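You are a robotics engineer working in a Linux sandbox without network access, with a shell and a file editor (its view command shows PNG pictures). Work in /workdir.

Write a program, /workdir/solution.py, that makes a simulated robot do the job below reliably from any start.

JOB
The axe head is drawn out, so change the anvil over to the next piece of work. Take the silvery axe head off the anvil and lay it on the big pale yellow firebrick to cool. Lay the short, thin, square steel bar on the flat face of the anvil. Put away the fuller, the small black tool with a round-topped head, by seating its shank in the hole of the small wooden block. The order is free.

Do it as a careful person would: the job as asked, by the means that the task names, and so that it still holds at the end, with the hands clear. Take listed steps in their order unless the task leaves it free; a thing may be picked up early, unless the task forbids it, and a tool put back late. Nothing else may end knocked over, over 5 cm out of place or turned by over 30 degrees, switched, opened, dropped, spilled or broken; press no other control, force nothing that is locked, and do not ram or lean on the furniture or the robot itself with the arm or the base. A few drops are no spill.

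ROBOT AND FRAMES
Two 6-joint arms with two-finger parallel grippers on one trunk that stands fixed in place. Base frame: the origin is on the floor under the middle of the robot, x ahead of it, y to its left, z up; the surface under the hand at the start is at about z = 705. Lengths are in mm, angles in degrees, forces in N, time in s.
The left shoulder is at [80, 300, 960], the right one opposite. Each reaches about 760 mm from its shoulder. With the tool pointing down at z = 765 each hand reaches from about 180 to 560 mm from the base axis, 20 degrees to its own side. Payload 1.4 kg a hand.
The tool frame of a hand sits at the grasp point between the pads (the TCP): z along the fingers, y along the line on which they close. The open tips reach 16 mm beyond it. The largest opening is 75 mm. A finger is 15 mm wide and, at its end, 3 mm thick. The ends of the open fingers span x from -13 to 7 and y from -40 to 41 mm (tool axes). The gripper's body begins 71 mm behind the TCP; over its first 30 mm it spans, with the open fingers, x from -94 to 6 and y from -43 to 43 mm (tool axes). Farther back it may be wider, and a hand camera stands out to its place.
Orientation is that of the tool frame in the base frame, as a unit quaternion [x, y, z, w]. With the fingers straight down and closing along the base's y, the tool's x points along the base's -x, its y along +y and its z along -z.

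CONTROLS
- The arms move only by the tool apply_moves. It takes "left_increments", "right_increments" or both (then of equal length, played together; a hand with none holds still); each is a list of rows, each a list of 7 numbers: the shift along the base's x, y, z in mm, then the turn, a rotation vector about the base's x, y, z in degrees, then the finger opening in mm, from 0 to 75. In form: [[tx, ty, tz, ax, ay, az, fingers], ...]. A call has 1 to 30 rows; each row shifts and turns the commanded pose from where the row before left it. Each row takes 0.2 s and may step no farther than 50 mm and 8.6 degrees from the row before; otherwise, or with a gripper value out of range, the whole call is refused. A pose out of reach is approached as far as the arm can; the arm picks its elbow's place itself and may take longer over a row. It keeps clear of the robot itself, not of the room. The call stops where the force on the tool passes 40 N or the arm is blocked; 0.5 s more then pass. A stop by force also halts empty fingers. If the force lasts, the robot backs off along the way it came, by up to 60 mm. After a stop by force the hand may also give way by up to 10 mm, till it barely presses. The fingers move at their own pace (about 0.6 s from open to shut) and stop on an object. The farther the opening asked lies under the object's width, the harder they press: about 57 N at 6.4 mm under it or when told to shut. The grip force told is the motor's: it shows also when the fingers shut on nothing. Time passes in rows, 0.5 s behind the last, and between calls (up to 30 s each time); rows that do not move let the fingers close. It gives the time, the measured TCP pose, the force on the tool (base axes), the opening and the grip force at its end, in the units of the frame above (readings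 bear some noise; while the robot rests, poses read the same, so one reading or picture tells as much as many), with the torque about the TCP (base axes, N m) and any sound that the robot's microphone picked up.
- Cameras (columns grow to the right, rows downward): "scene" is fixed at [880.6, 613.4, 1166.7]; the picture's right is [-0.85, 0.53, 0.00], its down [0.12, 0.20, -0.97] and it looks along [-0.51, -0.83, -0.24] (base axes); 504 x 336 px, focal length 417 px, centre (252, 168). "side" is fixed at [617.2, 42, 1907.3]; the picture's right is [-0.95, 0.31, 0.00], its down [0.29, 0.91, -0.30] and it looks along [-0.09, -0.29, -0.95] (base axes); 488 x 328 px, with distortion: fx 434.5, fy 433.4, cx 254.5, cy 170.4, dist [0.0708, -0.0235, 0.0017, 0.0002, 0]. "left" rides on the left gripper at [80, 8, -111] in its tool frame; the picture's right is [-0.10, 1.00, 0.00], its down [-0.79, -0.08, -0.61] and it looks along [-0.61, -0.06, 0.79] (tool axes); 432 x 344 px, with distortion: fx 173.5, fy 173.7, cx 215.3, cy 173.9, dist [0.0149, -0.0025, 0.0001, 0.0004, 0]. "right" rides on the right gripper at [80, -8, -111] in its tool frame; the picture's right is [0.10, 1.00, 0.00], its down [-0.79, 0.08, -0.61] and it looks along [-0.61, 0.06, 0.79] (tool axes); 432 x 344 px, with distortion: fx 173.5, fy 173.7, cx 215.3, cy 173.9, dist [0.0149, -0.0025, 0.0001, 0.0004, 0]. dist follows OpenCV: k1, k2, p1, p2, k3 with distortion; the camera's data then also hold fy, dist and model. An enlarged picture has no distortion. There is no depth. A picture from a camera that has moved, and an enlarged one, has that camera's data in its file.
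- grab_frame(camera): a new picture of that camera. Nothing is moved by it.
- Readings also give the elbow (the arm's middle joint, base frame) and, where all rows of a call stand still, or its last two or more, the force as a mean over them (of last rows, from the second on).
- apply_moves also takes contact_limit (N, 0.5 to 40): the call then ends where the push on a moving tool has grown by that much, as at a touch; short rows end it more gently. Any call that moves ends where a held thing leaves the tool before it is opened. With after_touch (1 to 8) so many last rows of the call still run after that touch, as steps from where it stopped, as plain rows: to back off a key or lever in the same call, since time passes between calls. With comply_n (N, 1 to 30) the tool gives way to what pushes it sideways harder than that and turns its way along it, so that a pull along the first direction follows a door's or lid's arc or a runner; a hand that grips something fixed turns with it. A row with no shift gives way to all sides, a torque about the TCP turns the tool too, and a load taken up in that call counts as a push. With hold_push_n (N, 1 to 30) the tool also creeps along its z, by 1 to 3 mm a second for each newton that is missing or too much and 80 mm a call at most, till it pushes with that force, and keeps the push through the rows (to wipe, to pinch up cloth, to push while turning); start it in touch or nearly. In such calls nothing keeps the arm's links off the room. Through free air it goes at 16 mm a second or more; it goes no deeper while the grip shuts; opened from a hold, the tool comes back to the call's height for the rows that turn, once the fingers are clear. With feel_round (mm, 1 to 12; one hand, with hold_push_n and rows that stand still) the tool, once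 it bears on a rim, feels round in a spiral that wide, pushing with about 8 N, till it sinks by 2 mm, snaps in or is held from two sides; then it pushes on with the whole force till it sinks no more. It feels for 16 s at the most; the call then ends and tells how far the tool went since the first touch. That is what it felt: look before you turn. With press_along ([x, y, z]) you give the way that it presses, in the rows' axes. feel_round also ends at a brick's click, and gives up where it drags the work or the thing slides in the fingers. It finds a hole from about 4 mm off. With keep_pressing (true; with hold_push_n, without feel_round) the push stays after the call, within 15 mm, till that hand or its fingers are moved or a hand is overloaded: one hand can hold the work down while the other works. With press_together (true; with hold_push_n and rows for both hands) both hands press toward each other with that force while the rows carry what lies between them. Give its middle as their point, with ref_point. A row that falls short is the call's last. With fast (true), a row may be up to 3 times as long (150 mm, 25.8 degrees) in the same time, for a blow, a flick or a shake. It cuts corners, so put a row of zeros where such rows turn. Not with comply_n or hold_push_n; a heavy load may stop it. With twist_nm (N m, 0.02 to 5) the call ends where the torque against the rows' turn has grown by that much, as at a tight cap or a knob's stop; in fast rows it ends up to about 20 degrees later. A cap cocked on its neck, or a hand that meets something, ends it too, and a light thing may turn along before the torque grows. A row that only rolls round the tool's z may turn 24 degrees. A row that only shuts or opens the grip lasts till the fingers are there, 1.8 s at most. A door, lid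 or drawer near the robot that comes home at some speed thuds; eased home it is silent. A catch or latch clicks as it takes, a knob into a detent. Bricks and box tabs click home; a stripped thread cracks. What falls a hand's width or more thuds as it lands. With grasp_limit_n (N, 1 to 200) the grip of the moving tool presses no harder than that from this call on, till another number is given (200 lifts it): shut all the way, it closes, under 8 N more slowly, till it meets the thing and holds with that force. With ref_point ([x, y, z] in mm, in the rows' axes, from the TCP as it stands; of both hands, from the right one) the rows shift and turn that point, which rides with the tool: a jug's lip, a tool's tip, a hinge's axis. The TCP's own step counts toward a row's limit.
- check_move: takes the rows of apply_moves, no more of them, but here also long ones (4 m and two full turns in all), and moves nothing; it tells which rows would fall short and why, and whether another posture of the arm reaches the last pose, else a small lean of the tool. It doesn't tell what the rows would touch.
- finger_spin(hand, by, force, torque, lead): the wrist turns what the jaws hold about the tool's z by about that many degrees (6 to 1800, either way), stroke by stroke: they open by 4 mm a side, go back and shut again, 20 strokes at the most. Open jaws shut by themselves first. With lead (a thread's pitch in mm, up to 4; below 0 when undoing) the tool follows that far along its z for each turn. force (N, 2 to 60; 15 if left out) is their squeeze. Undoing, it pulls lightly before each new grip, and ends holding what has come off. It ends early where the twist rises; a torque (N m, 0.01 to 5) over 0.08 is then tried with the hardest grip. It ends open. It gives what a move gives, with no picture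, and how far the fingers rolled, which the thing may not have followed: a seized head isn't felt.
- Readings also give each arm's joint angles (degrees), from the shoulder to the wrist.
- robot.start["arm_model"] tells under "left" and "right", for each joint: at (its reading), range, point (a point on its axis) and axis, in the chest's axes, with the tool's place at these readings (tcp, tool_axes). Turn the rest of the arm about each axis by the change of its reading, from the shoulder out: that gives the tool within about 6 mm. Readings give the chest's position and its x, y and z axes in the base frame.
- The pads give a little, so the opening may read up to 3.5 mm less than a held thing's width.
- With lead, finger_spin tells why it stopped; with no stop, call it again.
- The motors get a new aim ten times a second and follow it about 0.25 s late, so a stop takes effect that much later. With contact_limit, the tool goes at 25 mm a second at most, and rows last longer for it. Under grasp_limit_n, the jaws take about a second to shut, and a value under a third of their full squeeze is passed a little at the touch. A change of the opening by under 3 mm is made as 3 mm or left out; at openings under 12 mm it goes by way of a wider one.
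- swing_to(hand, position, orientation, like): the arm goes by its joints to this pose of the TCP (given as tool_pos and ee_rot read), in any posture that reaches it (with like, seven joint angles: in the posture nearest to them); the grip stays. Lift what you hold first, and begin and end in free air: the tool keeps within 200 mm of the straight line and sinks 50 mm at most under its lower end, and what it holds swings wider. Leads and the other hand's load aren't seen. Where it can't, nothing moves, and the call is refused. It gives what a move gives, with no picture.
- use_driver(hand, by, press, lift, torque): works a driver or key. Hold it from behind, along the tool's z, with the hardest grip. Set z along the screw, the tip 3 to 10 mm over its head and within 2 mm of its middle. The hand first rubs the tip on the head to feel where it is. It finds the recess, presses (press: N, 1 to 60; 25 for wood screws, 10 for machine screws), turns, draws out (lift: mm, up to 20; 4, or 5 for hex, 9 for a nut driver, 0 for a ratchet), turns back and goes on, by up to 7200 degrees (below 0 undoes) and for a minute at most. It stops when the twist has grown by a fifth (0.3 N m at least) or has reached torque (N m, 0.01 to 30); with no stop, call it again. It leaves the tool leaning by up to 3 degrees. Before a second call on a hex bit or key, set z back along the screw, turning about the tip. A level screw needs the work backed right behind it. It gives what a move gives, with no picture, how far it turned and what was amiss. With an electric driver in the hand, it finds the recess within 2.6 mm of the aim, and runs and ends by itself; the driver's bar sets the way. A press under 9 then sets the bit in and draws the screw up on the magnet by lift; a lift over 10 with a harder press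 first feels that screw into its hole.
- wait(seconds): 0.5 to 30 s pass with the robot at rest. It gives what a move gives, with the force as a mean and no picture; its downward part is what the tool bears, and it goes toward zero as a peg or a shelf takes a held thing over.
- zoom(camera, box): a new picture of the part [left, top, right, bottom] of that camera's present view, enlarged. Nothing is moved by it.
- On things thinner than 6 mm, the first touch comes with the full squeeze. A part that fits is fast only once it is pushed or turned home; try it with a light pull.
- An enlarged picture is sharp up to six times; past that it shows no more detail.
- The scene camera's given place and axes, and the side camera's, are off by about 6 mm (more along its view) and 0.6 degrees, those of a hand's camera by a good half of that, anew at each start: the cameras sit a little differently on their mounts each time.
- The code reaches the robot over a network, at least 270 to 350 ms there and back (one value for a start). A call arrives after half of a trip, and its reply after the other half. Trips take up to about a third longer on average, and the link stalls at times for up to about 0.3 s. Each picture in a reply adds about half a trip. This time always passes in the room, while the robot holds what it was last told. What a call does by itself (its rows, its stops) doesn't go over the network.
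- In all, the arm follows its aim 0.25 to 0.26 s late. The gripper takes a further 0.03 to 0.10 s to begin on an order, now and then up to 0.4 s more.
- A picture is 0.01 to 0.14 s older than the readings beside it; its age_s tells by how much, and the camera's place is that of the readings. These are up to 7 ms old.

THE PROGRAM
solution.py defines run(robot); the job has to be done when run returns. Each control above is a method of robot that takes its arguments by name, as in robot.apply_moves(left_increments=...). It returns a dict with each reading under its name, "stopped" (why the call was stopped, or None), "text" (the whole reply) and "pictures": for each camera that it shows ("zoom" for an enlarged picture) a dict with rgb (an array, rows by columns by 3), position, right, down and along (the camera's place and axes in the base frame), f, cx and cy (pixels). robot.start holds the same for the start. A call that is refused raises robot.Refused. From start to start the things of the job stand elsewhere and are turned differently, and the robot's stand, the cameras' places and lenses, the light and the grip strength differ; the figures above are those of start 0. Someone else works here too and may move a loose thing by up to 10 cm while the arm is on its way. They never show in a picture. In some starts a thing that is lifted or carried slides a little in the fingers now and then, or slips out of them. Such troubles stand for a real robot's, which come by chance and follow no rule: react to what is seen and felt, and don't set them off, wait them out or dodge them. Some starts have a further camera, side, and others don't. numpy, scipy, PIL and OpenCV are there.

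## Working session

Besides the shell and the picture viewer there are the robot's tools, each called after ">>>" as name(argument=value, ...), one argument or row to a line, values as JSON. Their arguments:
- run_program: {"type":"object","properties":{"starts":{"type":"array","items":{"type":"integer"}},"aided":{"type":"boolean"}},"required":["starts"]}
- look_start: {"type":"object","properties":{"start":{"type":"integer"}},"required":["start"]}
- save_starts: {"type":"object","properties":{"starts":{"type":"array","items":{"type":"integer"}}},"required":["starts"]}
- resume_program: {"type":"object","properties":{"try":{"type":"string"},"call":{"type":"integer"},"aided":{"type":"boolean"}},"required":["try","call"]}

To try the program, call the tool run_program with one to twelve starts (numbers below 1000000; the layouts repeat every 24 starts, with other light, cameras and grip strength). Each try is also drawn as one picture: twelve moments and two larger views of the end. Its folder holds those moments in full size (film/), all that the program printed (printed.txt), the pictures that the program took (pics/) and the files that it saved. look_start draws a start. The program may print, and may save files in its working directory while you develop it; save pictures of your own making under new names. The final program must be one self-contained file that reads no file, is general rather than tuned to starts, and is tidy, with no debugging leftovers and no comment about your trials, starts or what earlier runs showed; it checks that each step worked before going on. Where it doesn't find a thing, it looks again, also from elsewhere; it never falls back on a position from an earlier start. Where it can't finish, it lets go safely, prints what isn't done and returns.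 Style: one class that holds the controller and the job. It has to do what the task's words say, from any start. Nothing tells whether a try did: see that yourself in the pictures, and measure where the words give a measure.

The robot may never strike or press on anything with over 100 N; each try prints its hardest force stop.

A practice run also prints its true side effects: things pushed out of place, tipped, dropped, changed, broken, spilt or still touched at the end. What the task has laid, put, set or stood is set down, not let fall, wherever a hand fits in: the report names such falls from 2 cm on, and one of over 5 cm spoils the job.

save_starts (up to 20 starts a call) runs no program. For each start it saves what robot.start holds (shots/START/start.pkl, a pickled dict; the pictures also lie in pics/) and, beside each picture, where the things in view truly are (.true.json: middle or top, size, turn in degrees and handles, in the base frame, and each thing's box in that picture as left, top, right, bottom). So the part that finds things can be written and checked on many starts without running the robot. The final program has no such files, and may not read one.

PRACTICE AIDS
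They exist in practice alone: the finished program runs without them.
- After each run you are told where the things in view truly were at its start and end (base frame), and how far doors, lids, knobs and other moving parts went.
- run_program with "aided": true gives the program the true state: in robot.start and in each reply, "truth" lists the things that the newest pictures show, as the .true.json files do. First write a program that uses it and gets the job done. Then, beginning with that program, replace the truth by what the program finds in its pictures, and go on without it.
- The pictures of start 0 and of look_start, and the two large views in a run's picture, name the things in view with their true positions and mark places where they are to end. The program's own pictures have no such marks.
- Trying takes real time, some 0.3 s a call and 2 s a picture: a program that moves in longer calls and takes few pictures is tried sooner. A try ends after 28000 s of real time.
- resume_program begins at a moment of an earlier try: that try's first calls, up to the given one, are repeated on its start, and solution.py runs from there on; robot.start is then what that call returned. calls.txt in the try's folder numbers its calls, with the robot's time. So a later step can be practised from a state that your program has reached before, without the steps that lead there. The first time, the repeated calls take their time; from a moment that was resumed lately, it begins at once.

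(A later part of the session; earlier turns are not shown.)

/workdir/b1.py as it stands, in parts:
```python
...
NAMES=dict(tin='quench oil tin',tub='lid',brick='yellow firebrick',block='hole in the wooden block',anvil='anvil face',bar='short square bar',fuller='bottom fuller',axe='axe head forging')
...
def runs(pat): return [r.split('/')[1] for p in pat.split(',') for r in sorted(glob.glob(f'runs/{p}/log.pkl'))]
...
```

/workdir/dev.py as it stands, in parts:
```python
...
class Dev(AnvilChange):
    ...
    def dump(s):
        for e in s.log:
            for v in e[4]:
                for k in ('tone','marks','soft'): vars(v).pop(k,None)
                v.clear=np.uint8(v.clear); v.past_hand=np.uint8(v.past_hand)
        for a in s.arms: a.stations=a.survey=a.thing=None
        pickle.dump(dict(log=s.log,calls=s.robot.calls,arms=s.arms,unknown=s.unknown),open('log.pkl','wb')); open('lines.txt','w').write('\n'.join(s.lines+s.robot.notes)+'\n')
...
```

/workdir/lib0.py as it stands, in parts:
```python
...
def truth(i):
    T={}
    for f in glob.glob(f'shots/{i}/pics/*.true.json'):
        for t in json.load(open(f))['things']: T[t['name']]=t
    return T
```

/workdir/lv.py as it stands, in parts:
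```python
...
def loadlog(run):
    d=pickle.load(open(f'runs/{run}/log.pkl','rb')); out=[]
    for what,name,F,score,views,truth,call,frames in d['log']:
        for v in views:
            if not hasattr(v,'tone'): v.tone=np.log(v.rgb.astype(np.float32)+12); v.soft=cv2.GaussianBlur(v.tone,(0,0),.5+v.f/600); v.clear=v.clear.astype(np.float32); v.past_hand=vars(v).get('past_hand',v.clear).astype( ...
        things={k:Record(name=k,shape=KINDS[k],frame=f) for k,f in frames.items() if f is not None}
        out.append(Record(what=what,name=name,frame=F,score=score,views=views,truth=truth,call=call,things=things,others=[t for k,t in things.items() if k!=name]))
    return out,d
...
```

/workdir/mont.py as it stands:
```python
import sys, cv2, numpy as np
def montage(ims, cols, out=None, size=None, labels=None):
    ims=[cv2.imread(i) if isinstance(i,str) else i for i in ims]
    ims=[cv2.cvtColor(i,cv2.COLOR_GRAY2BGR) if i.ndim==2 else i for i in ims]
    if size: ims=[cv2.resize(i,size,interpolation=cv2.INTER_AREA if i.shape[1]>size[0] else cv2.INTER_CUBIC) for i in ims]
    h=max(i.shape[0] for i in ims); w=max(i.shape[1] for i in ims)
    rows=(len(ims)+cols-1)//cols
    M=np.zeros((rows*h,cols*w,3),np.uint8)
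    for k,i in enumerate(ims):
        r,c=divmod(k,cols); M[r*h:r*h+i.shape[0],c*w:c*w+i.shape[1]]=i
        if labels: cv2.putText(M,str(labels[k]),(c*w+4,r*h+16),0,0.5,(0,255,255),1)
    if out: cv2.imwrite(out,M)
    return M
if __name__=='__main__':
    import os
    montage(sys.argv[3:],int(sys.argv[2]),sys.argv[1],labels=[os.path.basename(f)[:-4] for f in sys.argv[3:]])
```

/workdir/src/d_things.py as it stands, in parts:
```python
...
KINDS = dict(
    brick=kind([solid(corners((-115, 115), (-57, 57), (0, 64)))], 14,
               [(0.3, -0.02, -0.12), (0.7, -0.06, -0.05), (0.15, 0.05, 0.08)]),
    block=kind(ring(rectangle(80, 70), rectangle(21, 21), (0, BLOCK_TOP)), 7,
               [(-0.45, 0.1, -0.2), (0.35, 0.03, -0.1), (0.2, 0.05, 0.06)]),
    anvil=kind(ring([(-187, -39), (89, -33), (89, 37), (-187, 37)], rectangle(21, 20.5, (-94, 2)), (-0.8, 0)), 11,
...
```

```bash
cd /workdir; grep -n '^def \|^class \|^[A-Z_]* = ' solution.py | head -150; cat dev.py; cat mk.sh
```

```text
18:JOINTS = [0, 1, 3, 4, 5, 6]
19:FRICTION_LAG = np.array([0.22, 0.65, -0.5, 0.45, 0.35, 0.38])  # degrees
20:JOINT_LEVER = np.array([9, 9, 7, 5, 5, 4])  # mm per degree
21:JOINT_GIVE = np.array([0.7, 0.7, 0.7, 5.7, 5.7, 5.7])  # degrees per N m
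22:TRUNK_X = 195.0  # a low hand's camera has to stay this far ahead of the robot's middle
23:ELBOW_BENT = 31.0  # with a straighter elbow the force readings run wild
24:WRIST_RAISED = -72.0  # with the wrist bent up further the forearm comes near the bench
25:MARGINS = (2, 2, 2, 5, 4, 4)  # how far a grasp keeps the joints from their ends
26:LINK_KG = (1.3, 1.0, 0.5, 0.9)
33:ERROR_GUESS = np.array([0] * 6 + [0, 0.03, 0.02, 0.4, 0.2, 0] + [0.0] * 6)
34:ERROR_SPREAD = np.array([0.1, 0.1, 0.1, 3, 3, 3] + [1e-3, 0.02, 0.02, 0.1, 0.15, 0.1] + [1.5, 1.5, 6] + [0.3] * 3)
35:SLACK_SPREAD = 0.12
36:REGRASP = 4.0  # what one more grasp costs in a plan
37:MOST_STRAIN = 13.0  # no grasp that costs more is tried
38:SURE = 0.4  # the score from which a fit is believed
39:EMPTY = 4.0  # shut fingers that are closer than this hold nothing
40:TOUCH = 16.0  # a tool that ends this far from its aim is held up by something
41:MOST_STATIONS = 45  # so many views calibrate an arm
45:IN_HAND = (4, 1.5, 4, 3, 8, 3)
46:RESTING = (20, 20, 3, 0.1, 0.1, 15)
47:LEANING = (20, 20, 6, 5, 5, 15)
50:SURVEY = [(-32, 360, 360, 20, 0), (-20, 350, 290, 4, 0), (-14, 470, 370, 34, -55), (-4, 440, 330, 24, 60),
56:def unit(v):
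60:def dot(a, b):
64:def wrap(angle, period=360.0):
68:def pose(place=(0, 0, 0), turn=(0, 0, 0)):
79:def spin(axis, angle, through=(0, 0, 0)):
86:def turned(frame, vectors):
90:def placed(frame, points):
94:def inverse(frame):
102:def nudged(frame, change):
109:def turn_between(a, b):
116:def angle_about(axis, a, b):
120:def hand_pose(place, heading, lean, roll=0.0):
125:def backed_off(tool):
129:def between(a, b, step=30.0, turn=6.0):
138:def arm_from(start, hand):
151:def forward(arm, q):
161:def backward(arm, tool):
182:def gravity_torques(arm, q, load):
196:def solid(points):
207:def corners(xs, ys, zs):
211:def depth_outside(solids, points):
216:def hidden(solids, eye, points, slack=1.0):
228:def hand_solids(gap):
238:def view_from(picture, camera):
251:def reported_camera(picture):
256:def project(view, points):
261:def sight_lines(view, pixels):
266:def sample(image, pixels):
274:def shadow_of(view, solids, frame):
284:def clear_of(view, solids, frame):
289:def find_features(view):
298:def match_features(a, b, gate):
317:def ray_misses(pairs, a, b):
326:def corrected(arm):
334:def extra_torques(arm, q, load):
338:def sag(arm, q, load):
342:def commands_for(arm, q, load):
348:def station_cameras(arm):
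361:def calibrate(arm, scales):
391:def shape_from(parts, piece):
406:def outline(shape, frame, view, screens):
430:def profiles(image, edge, offsets):
436:def nearest_steps(view, edge, reach):
447:def fit_pose(shape, frame, views, spread, reaches, screens=()):
474:def ring(outer, inner, heights):
479:def rectangle(x, y, middle=(0, 0)):
483:def drum(radius, heights):
487:def fuller_parts():
493:def axe_parts():
502:def anvil_body():
511:def grasps_about(point, yaw, width, cost, backs):
518:def kind(parts, piece, colour, **traits):
547:BARE_WOOD = np.array([(-0.2, 0, 0), (0.1, 0, 0), (0.15, 0.045, 0.055)])
548:KINDS = dict(
577:def grid(low, high, step, height=0.0):
582:def bench_tone(views):
588:def likeness(view, colour):
598:def blobs(shape, views, likes, points, allowed, count):
620:def contrasts(view, like, edge, pixels):
628:def weakest_side(edge, support):
636:def ratings(shape, frame, views, likes, shifts, screens, sharp=False):
659:def fits_from(shape, guesses, views, shifts, spread, screens, likes=None, count=8):
673:def bordered(shape, frame, view, screens):
682:def fit_in_hand(shape, held, view, screens):
699:def best_of(fits):
703:def shifts_within(reach):
707:def shifts_across(view, reach):
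711:def search(shape, views, floors, screens, count):
731:def carve(views, things):
750:def room_at(things, points, floor=BENCH_Z):
760:def propped(shape, frame, things):
766:def clearance(heights, points):
771:def middle_of(thing):
775:def skewed_grasps(thing):
782:def hand_points(arm, tools, gap, shut):
797:def joint_margins(arm, tools):
802:def joints_for(arm, tools):
810:def awkwardness(arm, tools, shape, things, heights):
838:class AnvilChange:
1490:def run(robot):


# ---- development tail
import pickle, time, copy
np.set_printoptions(precision=1, suppress=True, linewidth=200)
NAMES=dict(tin='quench oil tin',tub='lid',brick='yellow firebrick',block='hole in the wooden block',anvil='anvil face',bar='short square bar',fuller='bottom fuller',axe='axe head forging')
class Spy:
    def __init__(s, robot):
        s.r = robot; s.start = robot.start; s.Refused = robot.Refused; s.calls = []; s.t=0; s.truth = {t['name']: t for t in robot.start.get('truth', [])}; s.notes=[]
    def __getattr__(s, name):
        def call(**k):
            r = getattr(s.r, name)(**k)
            for t in r.get('truth', []): s.truth[t['name']] = t
            s.t=r.get('time_s',s.t)
            s.calls.append((name, k, {a: b for a, b in r.items() if a not in ('truth','pictures')}))
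            if r.get('stopped') or 'out of reach' in r.get('text',''): m=f"   STOP {len(s.calls)} {(r['stopped'] or r['text'][r['text'].find('out of reach')+40:])[:90]!r}"; s.notes.append(m)
            return r
        return call
class Dev(AnvilChange):
    log=[]; lines=[]
    def report(s,what,thing,fit,views):
        F=fit.frame; t=s.robot.truth.get(NAMES[thing.name]); c=placed(F,thing.shape.middle)
        m=f"{len(s.robot.calls):3d} t{s.robot.t:4.0f} {what:10s} {thing.name:6s} {c} yaw {np.degrees(np.arctan2(F[1,0],F[0,0])):.0f} tilt {np.degrees(np.arccos(np.clip(F[2,2],-1,1))):.0f} s {fit.score:.2f}"
        if t and views and 'centre' in t: m+=f"  err {c-t['centre']} true yaw {t['yaw']:.0f} tilt {t['tilt']}"
        if hasattr(fit,'change'): m+=f" ch {fit.change[:3,3]} {turn_between(np.eye(4),fit.change)}"
        if what=='laid' or what=='grasp': m+=f" gaps {[a.gap for a in s.arms]}"
        s.lines+=s.robot.notes; s.robot.notes.clear(); s.lines.append(m); open('lines.txt','w').write('\n'.join(s.lines)+'\n'); s.log.append((what,thing.name,F.copy(),fit.score,list(views),dict(s.robot.truth),len(s.robot.calls),{k:copy.copy(t.frame) for k,t in s.things.items()}))
    def say(s,*a): s.lines.append(' '.join(map(str,a)))
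    def dump(s):
        for e in s.log:
            for v in e[4]:
                for k in ('tone','marks','soft'): vars(v).pop(k,None)
                v.clear=np.uint8(v.clear); v.past_hand=np.uint8(v.past_hand)
        for a in s.arms: a.stations=a.survey=a.thing=None
        pickle.dump(dict(log=s.log,calls=s.robot.calls,arms=s.arms,unknown=s.unknown),open('log.pkl','wb')); open('lines.txt','w').write('\n'.join(s.lines+s.robot.notes)+'\n')
def run(robot):
    spy=Spy(robot); resumed=robot.start['time_s']>1
    if resumed: spy.start=dict(robot.start,pictures={c:spy.grab_frame(camera=c)['pictures'][c] for c in ('left','right')})
    job=Dev(spy); t=time.process_time()
    if resumed:
        global TIME_LIMIT; TIME_LIMIT=job.time+1200
        job.axe.fallen=True; job.shift=lambda t,f=job.shift: f(t) if t is job.axe else True
        for x in (job.axe,job.bar): x.touched=True
        for a in job.arms: a.adrift=True
    elif int(robot.start['pictures']['right']['rgb'].sum())%3==0:
        todo=[job.bar,job.fuller]; print('forced re-lays')
        def in_place(t,f=job.in_place):
            ok=f(t)
            if ok and any(t is x for x in todo): todo[:]=[x for x in todo if x is not t]; t.fallen=True; job.say('FORCED',t.name)
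            return ok
        job.in_place=in_place
    try: job.run()
    finally: job.say('errors',[a.error[[3,4,5,12,13,14]] for a in job.arms]); job.dump(); print('calls',len(job.robot.calls),'stops',sum('STOP' in l for l in job.lines),'cpu',round(time.process_time()-t))
cat src/[a-g]_*.py dev.py $1 > solution.py; python -m py_compile solution.py; date +%T
```

```bash
cd /workdir; sed -n '389,472p;509,575p;596,730p' solution.py; ls runs/*/log.pkl | wc -l; cat h12.py | head -50; cat ld.py
```

```text
# ---------------------------------------------------------------- fitting shapes to pictures

def shape_from(parts, piece):
    """A shape of convex parts, with its outer edges cut into short pieces."""
    pieces = []
    for part in parts:
        others = [p for p in parts if p is not part]
        for (a, b), sides in zip(part.ends, part.sides):
            count = max(1, round(np.linalg.norm(b - a) / piece))
            for share in (np.arange(count) + 0.5) / count:
                if not others or depth_outside(others, a + share * (b - a)) > 0.2:
                    pieces.append([a + share * (b - a), (b - a) / count, *sides])
    pieces = np.array(pieces)
    return Record(parts=parts, middles=pieces[:, 0], runs=pieces[:, 1], sides=pieces[:, 2:],
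                  corners=np.concatenate([p.corners for p in parts]))


def outline(shape, frame, view, screens):
    """The edge pieces that a view shows, with their pixel normals pointing outward."""
    eye = placed(inverse(frame), view.pose[:3, 3])
    facing = dot(shape.sides, (eye - shape.middles)[:, None]) > 0
    rim = facing.sum(1) == 1
    keep = rim | facing.all(1) & (dot(shape.sides[:, 0], shape.sides[:, 1]) < 0.7)
    keep[keep] = ~hidden(shape.parts, eye, shape.middles[keep], 0.3)
    points = placed(frame, shape.middles[keep])
    pixels = project(view, points)
    seen = sample(view.clear, pixels) > 0.9
    for other in screens:
        back, nearer = inverse(other.frame), points + 4 * unit(view.pose[:3, 3] - points)
        seen &= ~hidden(other.shape.body, placed(back, view.pose[:3, 3]), placed(back, nearer), 0)
    keep[keep] = seen
    points, pixels = points[seen], pixels[seen]
    runs = project(view, points + turned(frame, shape.runs[keep])) - pixels
    normals = unit(runs[:, ::-1] * [1, -1])
    outward = project(view, points + turned(frame, shape.sides[keep].sum(1))) - pixels
    scale = view.f / np.maximum((points - view.pose[:3, 3]) @ view.pose[:3, 2], 5)
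    normals *= np.where(dot(normals, outward) < 0, -1, 1)[:, None]
    return Record(points=points, pixels=pixels, runs=runs, rim=rim[keep], scale=scale, normals=normals,
                  lengths=np.linalg.norm(runs, axis=1) / scale)


def profiles(image, edge, offsets):
    """An image across each edge piece, averaged along the piece."""
    across = edge.pixels[:, None] + offsets[..., None] * edge.normals[:, None]
    return sample(image, across[:, :, None] + edge.runs[:, None, None] * np.linspace(-0.4, 0.4, 4)[:, None]).mean(2)


def nearest_steps(view, edge, reach):
    """How far (pixels) from each piece the picture's tone steps, and how clearly (0 to 1)."""
    step = np.maximum(reach * edge.scale / 6, 0.7)
    tones = profiles(view.tone, edge, step[:, None] * np.arange(-8, 9))
    rise = np.linalg.norm(tones[:, 2:] - tones[:, :-2], axis=-1)
    best = 1 + (rise * np.exp(-np.linspace(-1, 1, 15) ** 2))[:, 1:-1].argmax(1)
    left, peak, right = (rise[np.arange(len(best)), best + k] for k in (-1, 0, 1))
    fine = np.clip((right - left) / np.maximum(4 * peak - 2 * left - 2 * right, 1e-6), -1, 1)
    return (best - 7 + fine) * step, peak ** 2 / (peak ** 2 + 0.15 ** 2)


def fit_pose(shape, frame, views, spread, reaches, screens=()):
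    """Move a shape onto the edges in the views; spread says how freely it shifts and turns."""
    start, moved, normal = frame, np.zeros(6), np.diag(np.asarray(spread, float) ** -2)
    for reach in reaches:
        slopes, gaps, weights, lengths, slack = [], [], [], [], []
        for view in views:
            edge = outline(shape, frame, view, screens)
            gap, clarity = nearest_steps(view, edge, reach)
            push = np.column_stack([edge.normals, -dot(edge.normals, edge.pixels - view.centre) / view.f]) @ view.pose[:3, :3].T
            slopes.append(np.hstack([push, np.radians(np.cross(edge.points - frame[:3, 3], push))]))
            gaps.append(gap / edge.scale)
            weights.append(clarity)
            lengths.append(edge.lengths * np.where(edge.rim, 1, 0.4))
            slack.append(0.5 + 0.7 / edge.scale)
        slopes, gaps, weights, lengths, slack = map(np.concatenate, (slopes, gaps, weights, lengths, slack))
        change = np.zeros(6)
        for tolerance in (reach, reach / 2, reach / 4):
            misfit = (gaps - slopes @ change) / np.maximum(tolerance, slack)
            trust = weights * lengths / 10 / slack ** 2 / (1 + misfit ** 2) ** 2
            change = np.linalg.solve(normal + (slopes.T * trust) @ slopes, slopes.T @ (trust * gaps) - normal @ moved)
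        moved += change
        frame = nudged(start, moved)
    return frame


# ---------------------------------------------------------------- the things


def grasps_about(point, yaw, width, cost, backs):
    """Tool poses that close along the thing's y turned by a yaw, from all round that axis: (pose, width, cost)."""
    square = pose(point, yaw * Z)
    return [(square @ spin(Y, angle) @ spin(Z, flip) @ pose(-back * Z), width, cost + back / 12)
            for angle, flip, back in product(range(0, 360, 5), (0, 180), backs)]


def kind(parts, piece, colour, **traits):
    """A thing's shape and colour, its grasps, and the ways it can rest, be laid and lean on a floor at z = 0.

    A colour is a chain of shaded and lit forms, then their spread, each as lightness, redness and blueness against the bench.
    To draw the thing out of a tight spot a grasp may be skewed: shifted square to its closing, rolled about that line, and yawed.
    Doubt is the evidence that it takes to believe that the thing has slid in the fingers; it is high for one that is seen edge on.
    """
    shape = shape_from(parts, piece)
    vars(shape).update(colour=np.array(colour), body=parts, rests=[(0, 0, 0)], level=0, period=180, bulk=0.9, grips=[],
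                       skews=[(0, 0, 0)], leans=[], doubt=0)
    vars(shape).update(traits)
    shape.size = np.ptp(shape.corners, axis=0)
    shape.middle = shape.corners.min(0) + shape.size / 2
    shape.probes = np.array([shape.middle, *(part.corners.mean(0) for part in parts), *shape.corners[[0, -1]]])
    shape.radius = max(np.linalg.norm(part.corners - shape.middle, axis=1).max() for part in shape.body)
    shape.rests, shape.lays = pose(turn=shape.rests), pose(turn=traits.get("lays", shape.rests))
    shape.leans = [spin(Y, side * lean) @ rest for lean, side, rest in product(shape.leans, (-1, 1), shape.rests)]
    for rest in (*shape.rests, *shape.lays, *shape.leans):
        points = placed(rest, shape.corners)
        rest[:3, 3] = -(points.min(0) + points.max(0) * (X + Y)) / [2, 2, 1]
    if shape.grips:
        shape.grasps, shape.widths, shape.costs = map(np.array, zip(*(g for grip in shape.grips for g in grasps_about(*grip))))
        along, roll, yaw = np.array(shape.skews, float).T
        rise = np.abs(np.sin(np.radians(roll))) * (shape.opening / 2 + 2)
        shape.skews = pose(np.outer(along, X) + np.outer(rise, Z), np.outer(yaw, Z)) @ spin(X, roll)
        shape.skew_costs = np.abs(along) / 25 + (roll / 15) ** 2 + np.abs(yaw) / 15
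    return shape


BARE_WOOD = np.array([(-0.2, 0, 0), (0.1, 0, 0), (0.15, 0.045, 0.055)])
KINDS = dict(
    brick=kind([solid(corners((-115, 115), (-57, 57), (0, 64)))], 14,
               [(0.3, -0.02, -0.12), (0.7, -0.06, -0.05), (0.15, 0.05, 0.08)]),
    block=kind(ring(rectangle(80, 70), rectangle(21, 21), (0, BLOCK_TOP)), 7,
               [(-0.45, 0.1, -0.2), (0.35, 0.03, -0.1), (0.2, 0.05, 0.06)]),
    anvil=kind(ring([(-187, -39), (89, -33), (89, 37), (-187, 37)], rectangle(21, 20.5, (-94, 2)), (-0.8, 0)), 11,
               [(0.35, -0.13, 0.2), (0.6, -0.14, 0.2), (0.2, 0.06, 0.07)], level=ANVIL_TOP, period=360, body=anvil_body()),
    tub=kind([drum(48, (0, 10))], 16, [(0.1, -0.52, 0.36), (0.4, -0.5, 0.35), (0.2, 0.1, 0.1)],
             level=71, period=12, body=[drum(48, (-71, 10))]),
    tin=kind([drum(75, (0, 190)), drum(80, (190, 196))], 24, [(-0.8, -0.19, -0.04), (0.05, -0.22, 0.03), (0.2, 0.04, 0.06)],
             period=12, body=[drum(80, (0, 196)), drum(25, (196, 222))]),
    axe=kind(axe_parts(), 10, [(-0.3, -0.16, 0.19), (0.7, -0.16, 0.21), (0.3, 0.06, 0.07)], period=360,
             rests=[(0, -3, 0), (180, 0, 0)], task="the axe head is not laid on the firebrick", kg=0.35, opening=75,
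             grips=[((-10, -1, 14), 7, 30, 0, (0, 4)), ((-10, -1, 4), 7, 30, 1, (0, 4))],
             skews=list(product((0, -40, 40), (0, -10, 10), (0, -20, 20))), leans=(15, 30), doubt=20),
    bar=kind([solid(corners((-85, 85), (-6, 6), (-6, 6)))], 8, [(-0.9, -0.1, 0.16), (-0.05, -0.185, 0.24), (0.22, 0.07, 0.1)],
             task="the bar is not laid on the anvil", kg=0.19, opening=44, grips=[((0, 0, 11), 0, 12, 0, [0])],
             skews=list(product((0, -40, 40, -68, 68), (0, -13, 13, -26, 26), (0, -22, 22))), leans=(8, 16, 26)),
    fuller=kind(fuller_parts(), 7, [(-1.25, 0.06, -0.04), (-0.2, -0.04, 0.07), (-1.2, -0.06, 0.11), (0.15, 0.04, 0.05)],
                period=360, bulk=0.4,
                rests=[(0, 0, 0), (121.5, 0, 0), (90, 0, 0), (0, 90, 0), (73, 0, 0), (0, 70.6, 0), (180, 0, 0)],
                lays=[(0, 0, 0), (121.5, 0, 0), (94, 0, 0), (0, 90, 0)],
                task="the fuller is not seated in its block", kg=0.48, opening=75,
                grips=[((0, 0, 54), 90, 43, 0, (0, 6)), ((0, 0, 44), 0, 40, 1, (0, 4))],
                skews=list(product([0], (0, -14, 14), (0, -18, 18, -36, 36, -54, 54)))))


# ---------------------------------------------------------------- finding things


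def blobs(shape, views, likes, points, allowed, count):
    """The places and yaws on a level grid at which a patch of the thing's size and colour stands out."""
    step = points[1, 0, 0] - points[0, 0, 0]
    total, weight = np.zeros((2,) + points.shape[:2], np.float32)
    for view, like in zip(views, likes):
        pixels = project(view, points + Z * shape.size[2] * shape.bulk)
        seen = sample(view.clear, pixels) * (view.f / np.linalg.norm(points - view.pose[:3, 3], axis=-1))
        total, weight = total + seen * sample(like, pixels), weight + seen
    picture = np.float32(total / (weight + 0.05))
    half = step * np.ceil((np.linalg.norm(shape.size[:2]) / 2 + 25) / step)
    around = grid((-half, -half), (half + 1, half + 1), step)
    yaws, answers = np.arange(0, 180, max(4, 800 / shape.size[0])), []
    for yaw in yaws:
        outside = (np.abs(turned(spin(Z, -yaw), around)) - shape.size / 2)[..., :2].max(-1)
        core, rim = np.clip(0.5 - outside / step, 0, 1), np.abs(outside - 15) < 9
        answers.append(cv2.filter2D(picture, -1, np.float32(core / core.sum() - rim / rim.sum())))
    best = np.max(answers, axis=0) * allowed
    peaks = np.argwhere(best == ndimage.maximum_filter(best, int(40 / step)))
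    peaks = peaks[np.argsort(-best[tuple(peaks.T)])[:count]]
    return [(points[i, j], yaws[np.argmax([a[i, j] for a in answers])]) for i, j in peaks if best[i, j] > 0.05]


def contrasts(view, like, edge, pixels):
    """How far edge pieces, put at pixels, have the thing's colour inside and, on its rim, another outside."""
    across = edge.normals * np.maximum(2.5 * edge.scale, 1.3)[:, None]
    step = np.linalg.norm(sample(view.soft, pixels - across) - sample(view.soft, pixels + across), axis=-1)
    step, outside = step / (step + 0.2), sample(like, pixels + across)
    return sample(like, pixels - across) * np.where(edge.rim, (1 - outside + 2 * step) / 3, outside * step)


def weakest_side(edge, support):
    """The support of an outline, in which a short side that has none counts as much as a long one."""
    sides = np.exp(6 * (edge.normals @ turned(spin(Z, np.arange(0, 360, 45)), X)[:, :2].T - 1))
    sides *= (edge.lengths * edge.rim)[:, None]
    weights = np.minimum(sides.sum(0), 12) + 1e-9
    return weights.sum() / (weights / (support @ sides / (sides.sum(0) + 1e-9) + 0.15)).sum(-1) - 0.15


def ratings(shape, frame, views, likes, shifts, screens, sharp=False):
    """How well the views show a shape at a pose, for each of some shifts; sharp also asks for exact edges.

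    The screens are other things: they may hide the shape, and it can't lie inside them.
    """
    total, weight, longest = np.zeros(len(shifts)), 1e-6, 0.0
    for view, like in zip(views, likes):
        edge = outline(shape, frame, view, screens)
        if edge.rim.any():
            support = contrasts(view, like, edge, project(view, edge.points + shifts[:, None]))
            creases = 0.45 + 1.4 * (support @ (edge.lengths * ~edge.rim) + 4) / (edge.lengths @ ~edge.rim + 10)
            if sharp:
                creases = np.maximum(creases, 0.9)
                gap, clarity = nearest_steps(view, edge, 2)
                support = np.sqrt(support * clarity / (1 + (gap / (0.6 * edge.scale + 0.7)) ** 2))
            pixels = (edge.lengths * edge.scale) @ edge.rim
            total, weight = total + pixels * weakest_side(edge, support) * creases, weight + pixels
            longest = max(longest, edge.lengths @ edge.rim)
    enough = shape.size.max() * (1.3 if len(views) > 1 else 0.5)  # a single close view may show the thing end on
    room = room_at(screens, placed(frame, shape.probes) + shifts[:, None], NO_FLOOR).min(1)
    return total / weight * min(longest / enough, 1) * np.clip(room / 8 + 2, 0, 1)


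def fits_from(shape, guesses, views, shifts, spread, screens, likes=None, count=8):
    """Fits of a shape, the best first, from guesses (pose and weight) that may each be off by any of some shifts."""
    likes, starts, fits = likes or [likeness(view, shape.colour) for view in views], [], []
    for frame, weight in guesses:
        scores = ratings(shape, frame, views, likes, shifts, screens) * weight
        for _ in range(int(np.clip(4 * count / len(guesses), 1, 3))):
            starts.append((scores.max(), weight, pose(shifts[scores.argmax()]) @ frame))
            scores[np.linalg.norm(shifts - shifts[scores.argmax()], axis=1) < 7] = -1
    for _, weight, frame in sorted(starts, key=lambda start: -start[0])[:count]:
        frame = fit_pose(shape, frame, views, spread, (6, 5, 4, 3, 2), screens)
        fits.append(Record(frame=frame, score=weight * ratings(shape, frame, views, likes, np.zeros((1, 3)), screens, True)[0]))
    return sorted(fits, key=lambda fit: -fit.score)


def bordered(shape, frame, view, screens):
    """How much of a shape's outline has the thing's colour inside and a step in tone, however faint, across it."""
    edge = outline(shape, frame, view, screens)
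    across = edge.normals * np.maximum(edge.scale, 1.5)[:, None]
    step = ((sample(view.soft, edge.pixels - across) - sample(view.soft, edge.pixels + across)) ** 2).sum(-1)
    inside = sample(likeness(view, shape.colour), edge.pixels - 1.5 * across)
    return weakest_side(edge, step / (step + 0.06 ** 2) * np.sqrt(inside))


def fit_in_hand(shape, held, view, screens):
    """How a thing sits in the fingers, all in the tool's frame; the more it has slid, the more outline has to show it.

    While its old outline is still seen it has not slid, whatever stronger edges lie behind it.
    """
    guesses, best, most = [(spin(Y, turn) @ held, 1) for turn in range(-80, 81, 8)], held, shape.doubt
    for fit in fits_from(shape, guesses, [view], shifts_across(view, 12) * (X + Z), IN_HAND, screens, count=40):
        edge, slide = outline(shape, fit.frame, view, screens), fit.frame @ inverse(held)
        moved = np.linalg.norm(turn_between(held, fit.frame)) + 3 * np.linalg.norm(slide[:3, 3])
        evidence = (fit.score - 0.35) * (edge.lengths @ edge.rim) - 15 * np.log1p(moved / 15)
        if fit.score > SURE and evidence > most:
            best, most = fit.frame, evidence
    if bordered(shape, held, view, screens) > 0.78 * bordered(shape, best, view, screens):
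        return fit_pose(shape, held, [view], np.array(IN_HAND) / 2, (1.5, 1), screens)
    return best


def best_of(fits):
    return max(fits, key=lambda fit: fit.score, default=Record(score=0))


def shifts_within(reach):
    return grid((-reach, -reach), (reach + 1, reach + 1), 4.0).reshape(-1, 3)


def shifts_across(view, reach):
    return turned(view.pose, shifts_within(reach))


def search(shape, views, floors, screens, count):
    """Fits of a thing resting on one of some floors, the best first.

    A floor is a level grid with its mask, the thing's rests on it, how freely a fit may leave these, and
    places to try whatever their colour.
    """
    likes, fits = [likeness(view, shape.colour) for view in views], []
    for points, allowed, rests, spread, places in floors:
        for place, yaw in places or blobs(shape, views, likes, points, allowed, count):
            sharpness = [sample(v.clear, project(v, place)) * v.f / np.linalg.norm(v.pose[:3, 3] - place) for v in views]
            best, plain = np.argsort(sharpness)[-4:], not places and spread == RESTING and shape.size[0] > 2 * shape.size[1]
            guesses = [(pose(place, (yaw + turn) * Z) @ rest, 0.92 if i else 1)
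                       for turn in range(0, shape.period, 180 if plain else 12) for i, rest in enumerate(rests)]
            fits += fits_from(shape, guesses, [views[i] for i in best], shifts_within(20 if plain else 36), spread,
                              screens, [likes[i] for i in best])[:1]
    return sorted(fits, key=lambda fit: -fit.score)


# ---------------------------------------------------------------- room to move

93
src=open('b1.py').read(); exec(src[:src.rindex("if __name__")])
log,_=loadlog('016_start8'); seen=set()
def rate(shape,frame,views,likes,shifts,screens):
    R=np.zeros((3,len(shifts))); w=1e-6; longest=0
    for view,like in zip(views,likes):
        edge=outline(shape,frame,view,screens)
        if not edge.rim.any(): continue
        px=project(view,edge.points+shifts[:,None]); across=edge.normals*np.maximum(2.5*edge.scale,1.3)[:,None]
        step=np.linalg.norm(sample(view.soft,px-across)-sample(view.soft,px+across),axis=-1); li=sample(like,px-across); lo=sample(like,px+across)
        sup=li*(1-lo+2*step/(step+.2))/3; inner=li*lo*step/(step+.2)
        p=(edge.lengths*edge.scale)@edge.rim; Li=edge.lengths*~edge.rim
        R+=p*np.array([weakest_side(edge,sup),sup@(edge.lengths*edge.rim)/(edge.lengths@edge.rim),(inner@Li+.25*10)/(Li.sum()+10)]); w+=p; longest=max(longest,edge.lengths@edge.rim)
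    room=room_at(screens,placed(frame,shape.probes)+shifts[:,None],-1e4).min(1)
    return R/w*min(longest/91,1)*np.clip(room/8+2,0,1)
for e in log:
    if e.what=='find' and e.name=='fuller' and e.call in(548,584,297) and e.call not in seen:
        seen.add(e.call); T=e.truth['bottom fuller']; c=np.array(T['centre']); sh=KINDS['fuller']
        likes=[likeness(v,sh.colour) for v in e.views]; S=shifts_within(80); out=[]
        for yaw in range(0,360,12):
            for i,r in enumerate(sh.rests):
                F=pose([c[0],c[1],705],yaw*Z)@r; out.append((yaw,i,rate(sh,F,e.views,likes,S,e.others)))
        ty={297:41}.get(e.call,-48)
        for nm,f in dict(weak=lambda R:R[0],mean=lambda R:R[1],wi=lambda R:R[0]*(1+R[2]),w2=lambda R:R[0]*(.5+R[2]),w3=lambda R:R[0]*R[2],m2=lambda R:R[1]*(.5+R[2]),add=lambda R:R[0]+.5*R[2]).items():
            sc=np.array([f(R).max() for _,_,R in out]); true=[k for k,(y,i,R) in enumerate(out) if i==2 and abs(wrap(y-ty))<=12]
            t=max(f(out[k][2])[np.linalg.norm(S,axis=1)<12].max() for k in true); print(e.call,nm,f'true {t:.2f} max {sc.max():.2f} rank {(sc>t).sum()}')
import pickle,sys,time,glob
for f in sorted(glob.glob('src/[a-f]_*.py')): exec(compile(open(f).read(),f,'exec'))
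np.set_printoptions(precision=2,suppress=True,linewidth=190)
from mont import montage
def draw(v,items,box=None,mag=2,flip=True):
    im=cv2.resize(v.rgb[...,::-1],None,fx=mag,fy=mag,interpolation=cv2.INTER_CUBIC); im=np.uint8(255*(im/255.)**0.7); P=[]
    for sh,F in items:
        e=outline(sh,F,v,()); P.append(e.pixels)
        for p,r,rim in zip(e.pixels,e.runs,e.rim):
            a=((p-r*.3+.5)*mag-.5)*8; b=((p+r*.3+.5)*mag-.5)*8
            cv2.line(im,tuple(np.int32(a).tolist()),tuple(np.int32(b).tolist()),(0,255,0) if rim else (0,200,255),1,cv2.LINE_AA,3)
    if box and len(P[0]):
        c=(P[0].min(0)+P[0].max(0))/2*mag; h=(P[0].max(0)-P[0].min(0)).max()*mag*box/2
        M=np.array([[1,0,h-c[0]],[0,1,h-c[1]]])*(200/h); im=cv2.warpAffine(im,M,(400,400),flags=cv2.INTER_LINEAR)
    return im[::-1,::-1].copy() if flip else im
def describe(F): return f'{F[:3,3]} yaw {np.degrees(np.arctan2(F[1,0],F[0,0])):.1f} tilt {np.degrees(np.arccos(np.clip(F[2,2],-1,1))):.1f}'
def scatter(x,y,c,xr,yr,size=(800,400),step=(50,5)):
    im=np.full((size[1],size[0],3),255,np.uint8); u=lambda x:int((x-xr[0])/(xr[1]-xr[0])*size[0]); w=lambda y:int((yr[1]-y)/(yr[1]-yr[0])*size[1])
    for g in np.arange(np.ceil(xr[0]/step[0])*step[0],xr[1],step[0]): cv2.line(im,(u(g),0),(u(g),size[1]),(220,220,220)); cv2.putText(im,f'{g:g}',(u(g),size[1]-4),0,.4,(0,0,0))
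    for g in np.arange(np.ceil(yr[0]/step[1])*step[1],yr[1],step[1]): cv2.line(im,(0,w(g)),(size[0],w(g)),(220,220,220)); cv2.putText(im,f'{g:g}',(0,w(g)),0,.4,(0,0,0))
    c=np.asarray(c,float); col=cv2.applyColorMap(np.uint8(255*(c-c.min())/(np.ptp(c)+1e-9))[:,None],cv2.COLORMAP_JET)[:,0]
    for a,b,k in zip(x,y,col): cv2.circle(im,(u(a),w(b)),2,k.tolist(),-1)
    return im
def ortho(v,F,xs,ys,z,res,g=20):
    gx,gy=np.meshgrid(np.arange(*xs,res),np.arange(ys[1],ys[0],-res)); P=placed(F,np.stack([gx,gy,np.full_like(gx,z)],-1))
    im=sample(v.rgb,project(v,P))[...,::-1].copy(); im=np.uint8(255*(im/255.)**0.8)
    for x in range(-400,401,g):
        for y in range(-400,401,g): cv2.circle(im,(int((x-xs[0])/res),int((ys[1]-y)/res)),1,(0,255,0),-1)
        if xs[0]<x<xs[1] and x%(2*g)==0: u=int((x-xs[0])/res); cv2.putText(im,str(x),(u-10,12),0,0.4,(0,255,255),1)
        if ys[0]<x<ys[1] and x%(2*g)==0: w=int((ys[1]-x)/res); cv2.putText(im,str(x),(2,w+4),0,0.4,(0,255,255),1)
    return im
```

```bash
cd /workdir; sed -n 1,45p b1.py; grep -n "self.report(" src/*.py; nproc; ls -la runs/037_start*/log.pkl | head -3; ls runs/*/log.pkl | cut -d/ -f2 | cut -d_ -f1 | uniq -c
```

```text
# replay logged finds:  python b1.py [glob] [-v]
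exec(open('lv.py').read().split("if __name__")[0]); exec(open('src/g_job.py').read())
NAMES=dict(tin='quench oil tin',tub='lid',brick='yellow firebrick',block='hole in the wooden block',anvil='anvil face',bar='short square bar',fuller='bottom fuller',axe='axe head forging')
class J(AnvilChange):
    def report(s,*a): pass
ST=pickle.load(open('shots/3/start.pkl','rb'))
def runs(pat): return [r.split('/')[1] for p in pat.split(',') for r in sorted(glob.glob(f'runs/{p}/log.pkl'))]
def job_at(e):
    j=J(Record(start=ST))
    for k,t in e.things.items(): j.things[k].frame=t.frame
    return j
def tilt(F): return np.degrees(np.arccos(np.clip(F[2,2],-1,1)))
if __name__=='__main__':
    S={}; ims=[]; only=[a for a in sys.argv[2:] if a in NAMES]
    for r in runs(sys.argv[1]):
        log,_=loadlog(r); seen=set(); touched=set()
        for e in log:
            if e.what=='grasp': touched.add(e.name)
            if e.what not in('find','survey') or (e.call,e.name) in seen or e.name in('block','anvil') or only and e.name not in only: continue
            seen.add((e.call,e.name)); j=job_at(e); t=j.things[e.name]; t.touched=e.name in touched; T=e.truth.get(NAMES[e.name])
            if T is None: continue
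            c=np.array(T['centre']); near=None
            if e.what=='find':
                v=e.views[-1]; d=unit(v.pose[:3,2]); p=project(v,c)
                if not all(sample(v.clear,project(v,c))>.5 for v in e.views[-1:]): continue
                near=c+[8,-8,0]
            f=j.sightings(t,e.views,near); ok=[x for x in f if np.linalg.norm((x.middle-c)[:2])<(12 if near is not None else 28) and abs(x.middle[2]-c[2])<13 and (e.name!='fuller' or abs(tilt(x.frame)-T['tilt'])<12)]
            good=max([x.score for x in ok],default=0); bad=max([x.score for x in f if all(x is not o for o in ok)],default=0)
            S.setdefault((e.what,e.name),[]).append((good,bad))
            if good<.45 and e.name!='tin' or bad>good-.08:
                print(r,e.call,e.what,e.name,f'good {good:.2f} bad {bad:.2f}',f[0].middle-c if f else '',f'tilt {tilt(f[0].frame):.0f}/{T["tilt"]}' if f else '')
                if near is not None and f: e.score=f[0].score; ims.append(pic(e,-1,1.8,f[0].frame))
    for k,v in S.items(): v=np.array(v); print(k,len(v),'good',np.percentile(v[:,0],[0,10,50]),'bad',np.percentile(v[:,1],[50,90,100]))
    if ims: montage(ims[:15],5,'pics/a.png')
src/g_job.py:305:            for fit in fits[:2]: self.report("find", thing, fit, views)
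src/g_job.py:335:            self.report("survey", thing, fit, arm.survey)
src/g_job.py:356:        self.report("recognise", thing, fit, [view])
src/g_job.py:368:        self.report("held", arm.thing, Record(frame=self.carried(arm), score=0, change=arm.held @ inverse(before)), [view])
src/g_job.py:448:        self.report("goal", arm.thing, Record(frame=frames[costs.argmin()], score=costs.min()), [])
src/g_job.py:488:        self.report("grasp", thing, Record(frame=self.tool(arm) @ inverse(step.approach), score=0), [])
src/g_job.py:537:            self.report("laid", arm.thing, Record(frame=arm.thing.frame, score=0), [])
src/g_job.py:639:            self.report("plan " + step.arm.name, thing, Record(frame=thing.frame @ step.approach, score=step.cost, change=step.approach @ inverse(step.grasp)), [])
2
-rw-r--r-- 1 agent agent 82919238 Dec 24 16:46 runs/037_start76/log.pkl
-rw-r--r-- 1 agent agent 74659815 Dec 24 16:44 runs/037_start77/log.pkl
-rw-r--r-- 1 agent agent 35838216 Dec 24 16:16 runs/037_start78/log.pkl
      2 005
     12 006
      1 007
      2 011
      3 012
      3 013
      4 015
      4 016
      3 017
      1 020
      1 021
      1 022
      1 023
      1 025
      6 026
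      8 029
      1 030
     12 031
     12 033
      1 034
      1 035
      1 036
     12 037
```

```bash
cd /workdir; sed -n '1,/if __name__/p' lv.py; cat > s1.py <<'EOF'
# bar off-centre check on logged in-hand views
src=open('b1.py').read(); exec(src[:src.rindex("if __name__")])
out=[]
for r in runs('029*,031*,033*,037*'):
    log,_=loadlog(r); prev=None
    for e in log:
        if e.name=='bar' and e.what=='held':
            v=e.views[0]; T=e.truth.get(NAMES['bar'])
            out.append(dict(run=r,call=e.call,first=prev=='grasp',view=v,frame=e.frame,others=e.others if hasattr(e,'others') else None,T=T))
        if e.what in('grasp','held','laid'): prev=e.what
for o in out:
    o['others']=[(next(k for k,s in KINDS.items() if s is t.shape),t.frame) for t in o['others']]
    for k in('soft','tone'): pass
pickle.dump([{**o,'view':vars(o['view'])} for o in out],open('barheld.pkl','wb')); print(len(out),sum(o['first'] for o in out))
EOF
time python s1.py
```

```text
exec(open('ld.py').read())
def loadlog(run):
    d=pickle.load(open(f'runs/{run}/log.pkl','rb')); out=[]
    for what,name,F,score,views,truth,call,frames in d['log']:
        for v in views:
            if not hasattr(v,'tone'): v.tone=np.log(v.rgb.astype(np.float32)+12); v.soft=cv2.GaussianBlur(v.tone,(0,0),.5+v.f/600); v.clear=v.clear.astype(np.float32); v.past_hand=vars(v).get('past_hand',v.clear).astype(np.float32)
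        things={k:Record(name=k,shape=KINDS[k],frame=f) for k,f in frames.items() if f is not None}
        out.append(Record(what=what,name=name,frame=F,score=score,views=views,truth=truth,call=call,things=things,others=[t for k,t in things.items() if k!=name]))
    return out,d
def pic(e,i=-1,box=None,F=None):
    v=Record(**vars(e.views[i]))
    if e.what=='held': v.clear=v.past_hand
    im=draw(v,[(KINDS[e.name],e.frame if F is None else F)],box); im=cv2.resize(im,(432,344) if box is None else (344,344),interpolation=cv2.INTER_AREA)
    cv2.putText(im,f'{e.call} {e.what} {e.name} {e.score:.2f}',(4,16),0,.5,(0,255,255),1); return im
if __name__=='__main__':
111 59
real	0m12.493s
user	0m6.509s
sys	0m3.886s
```

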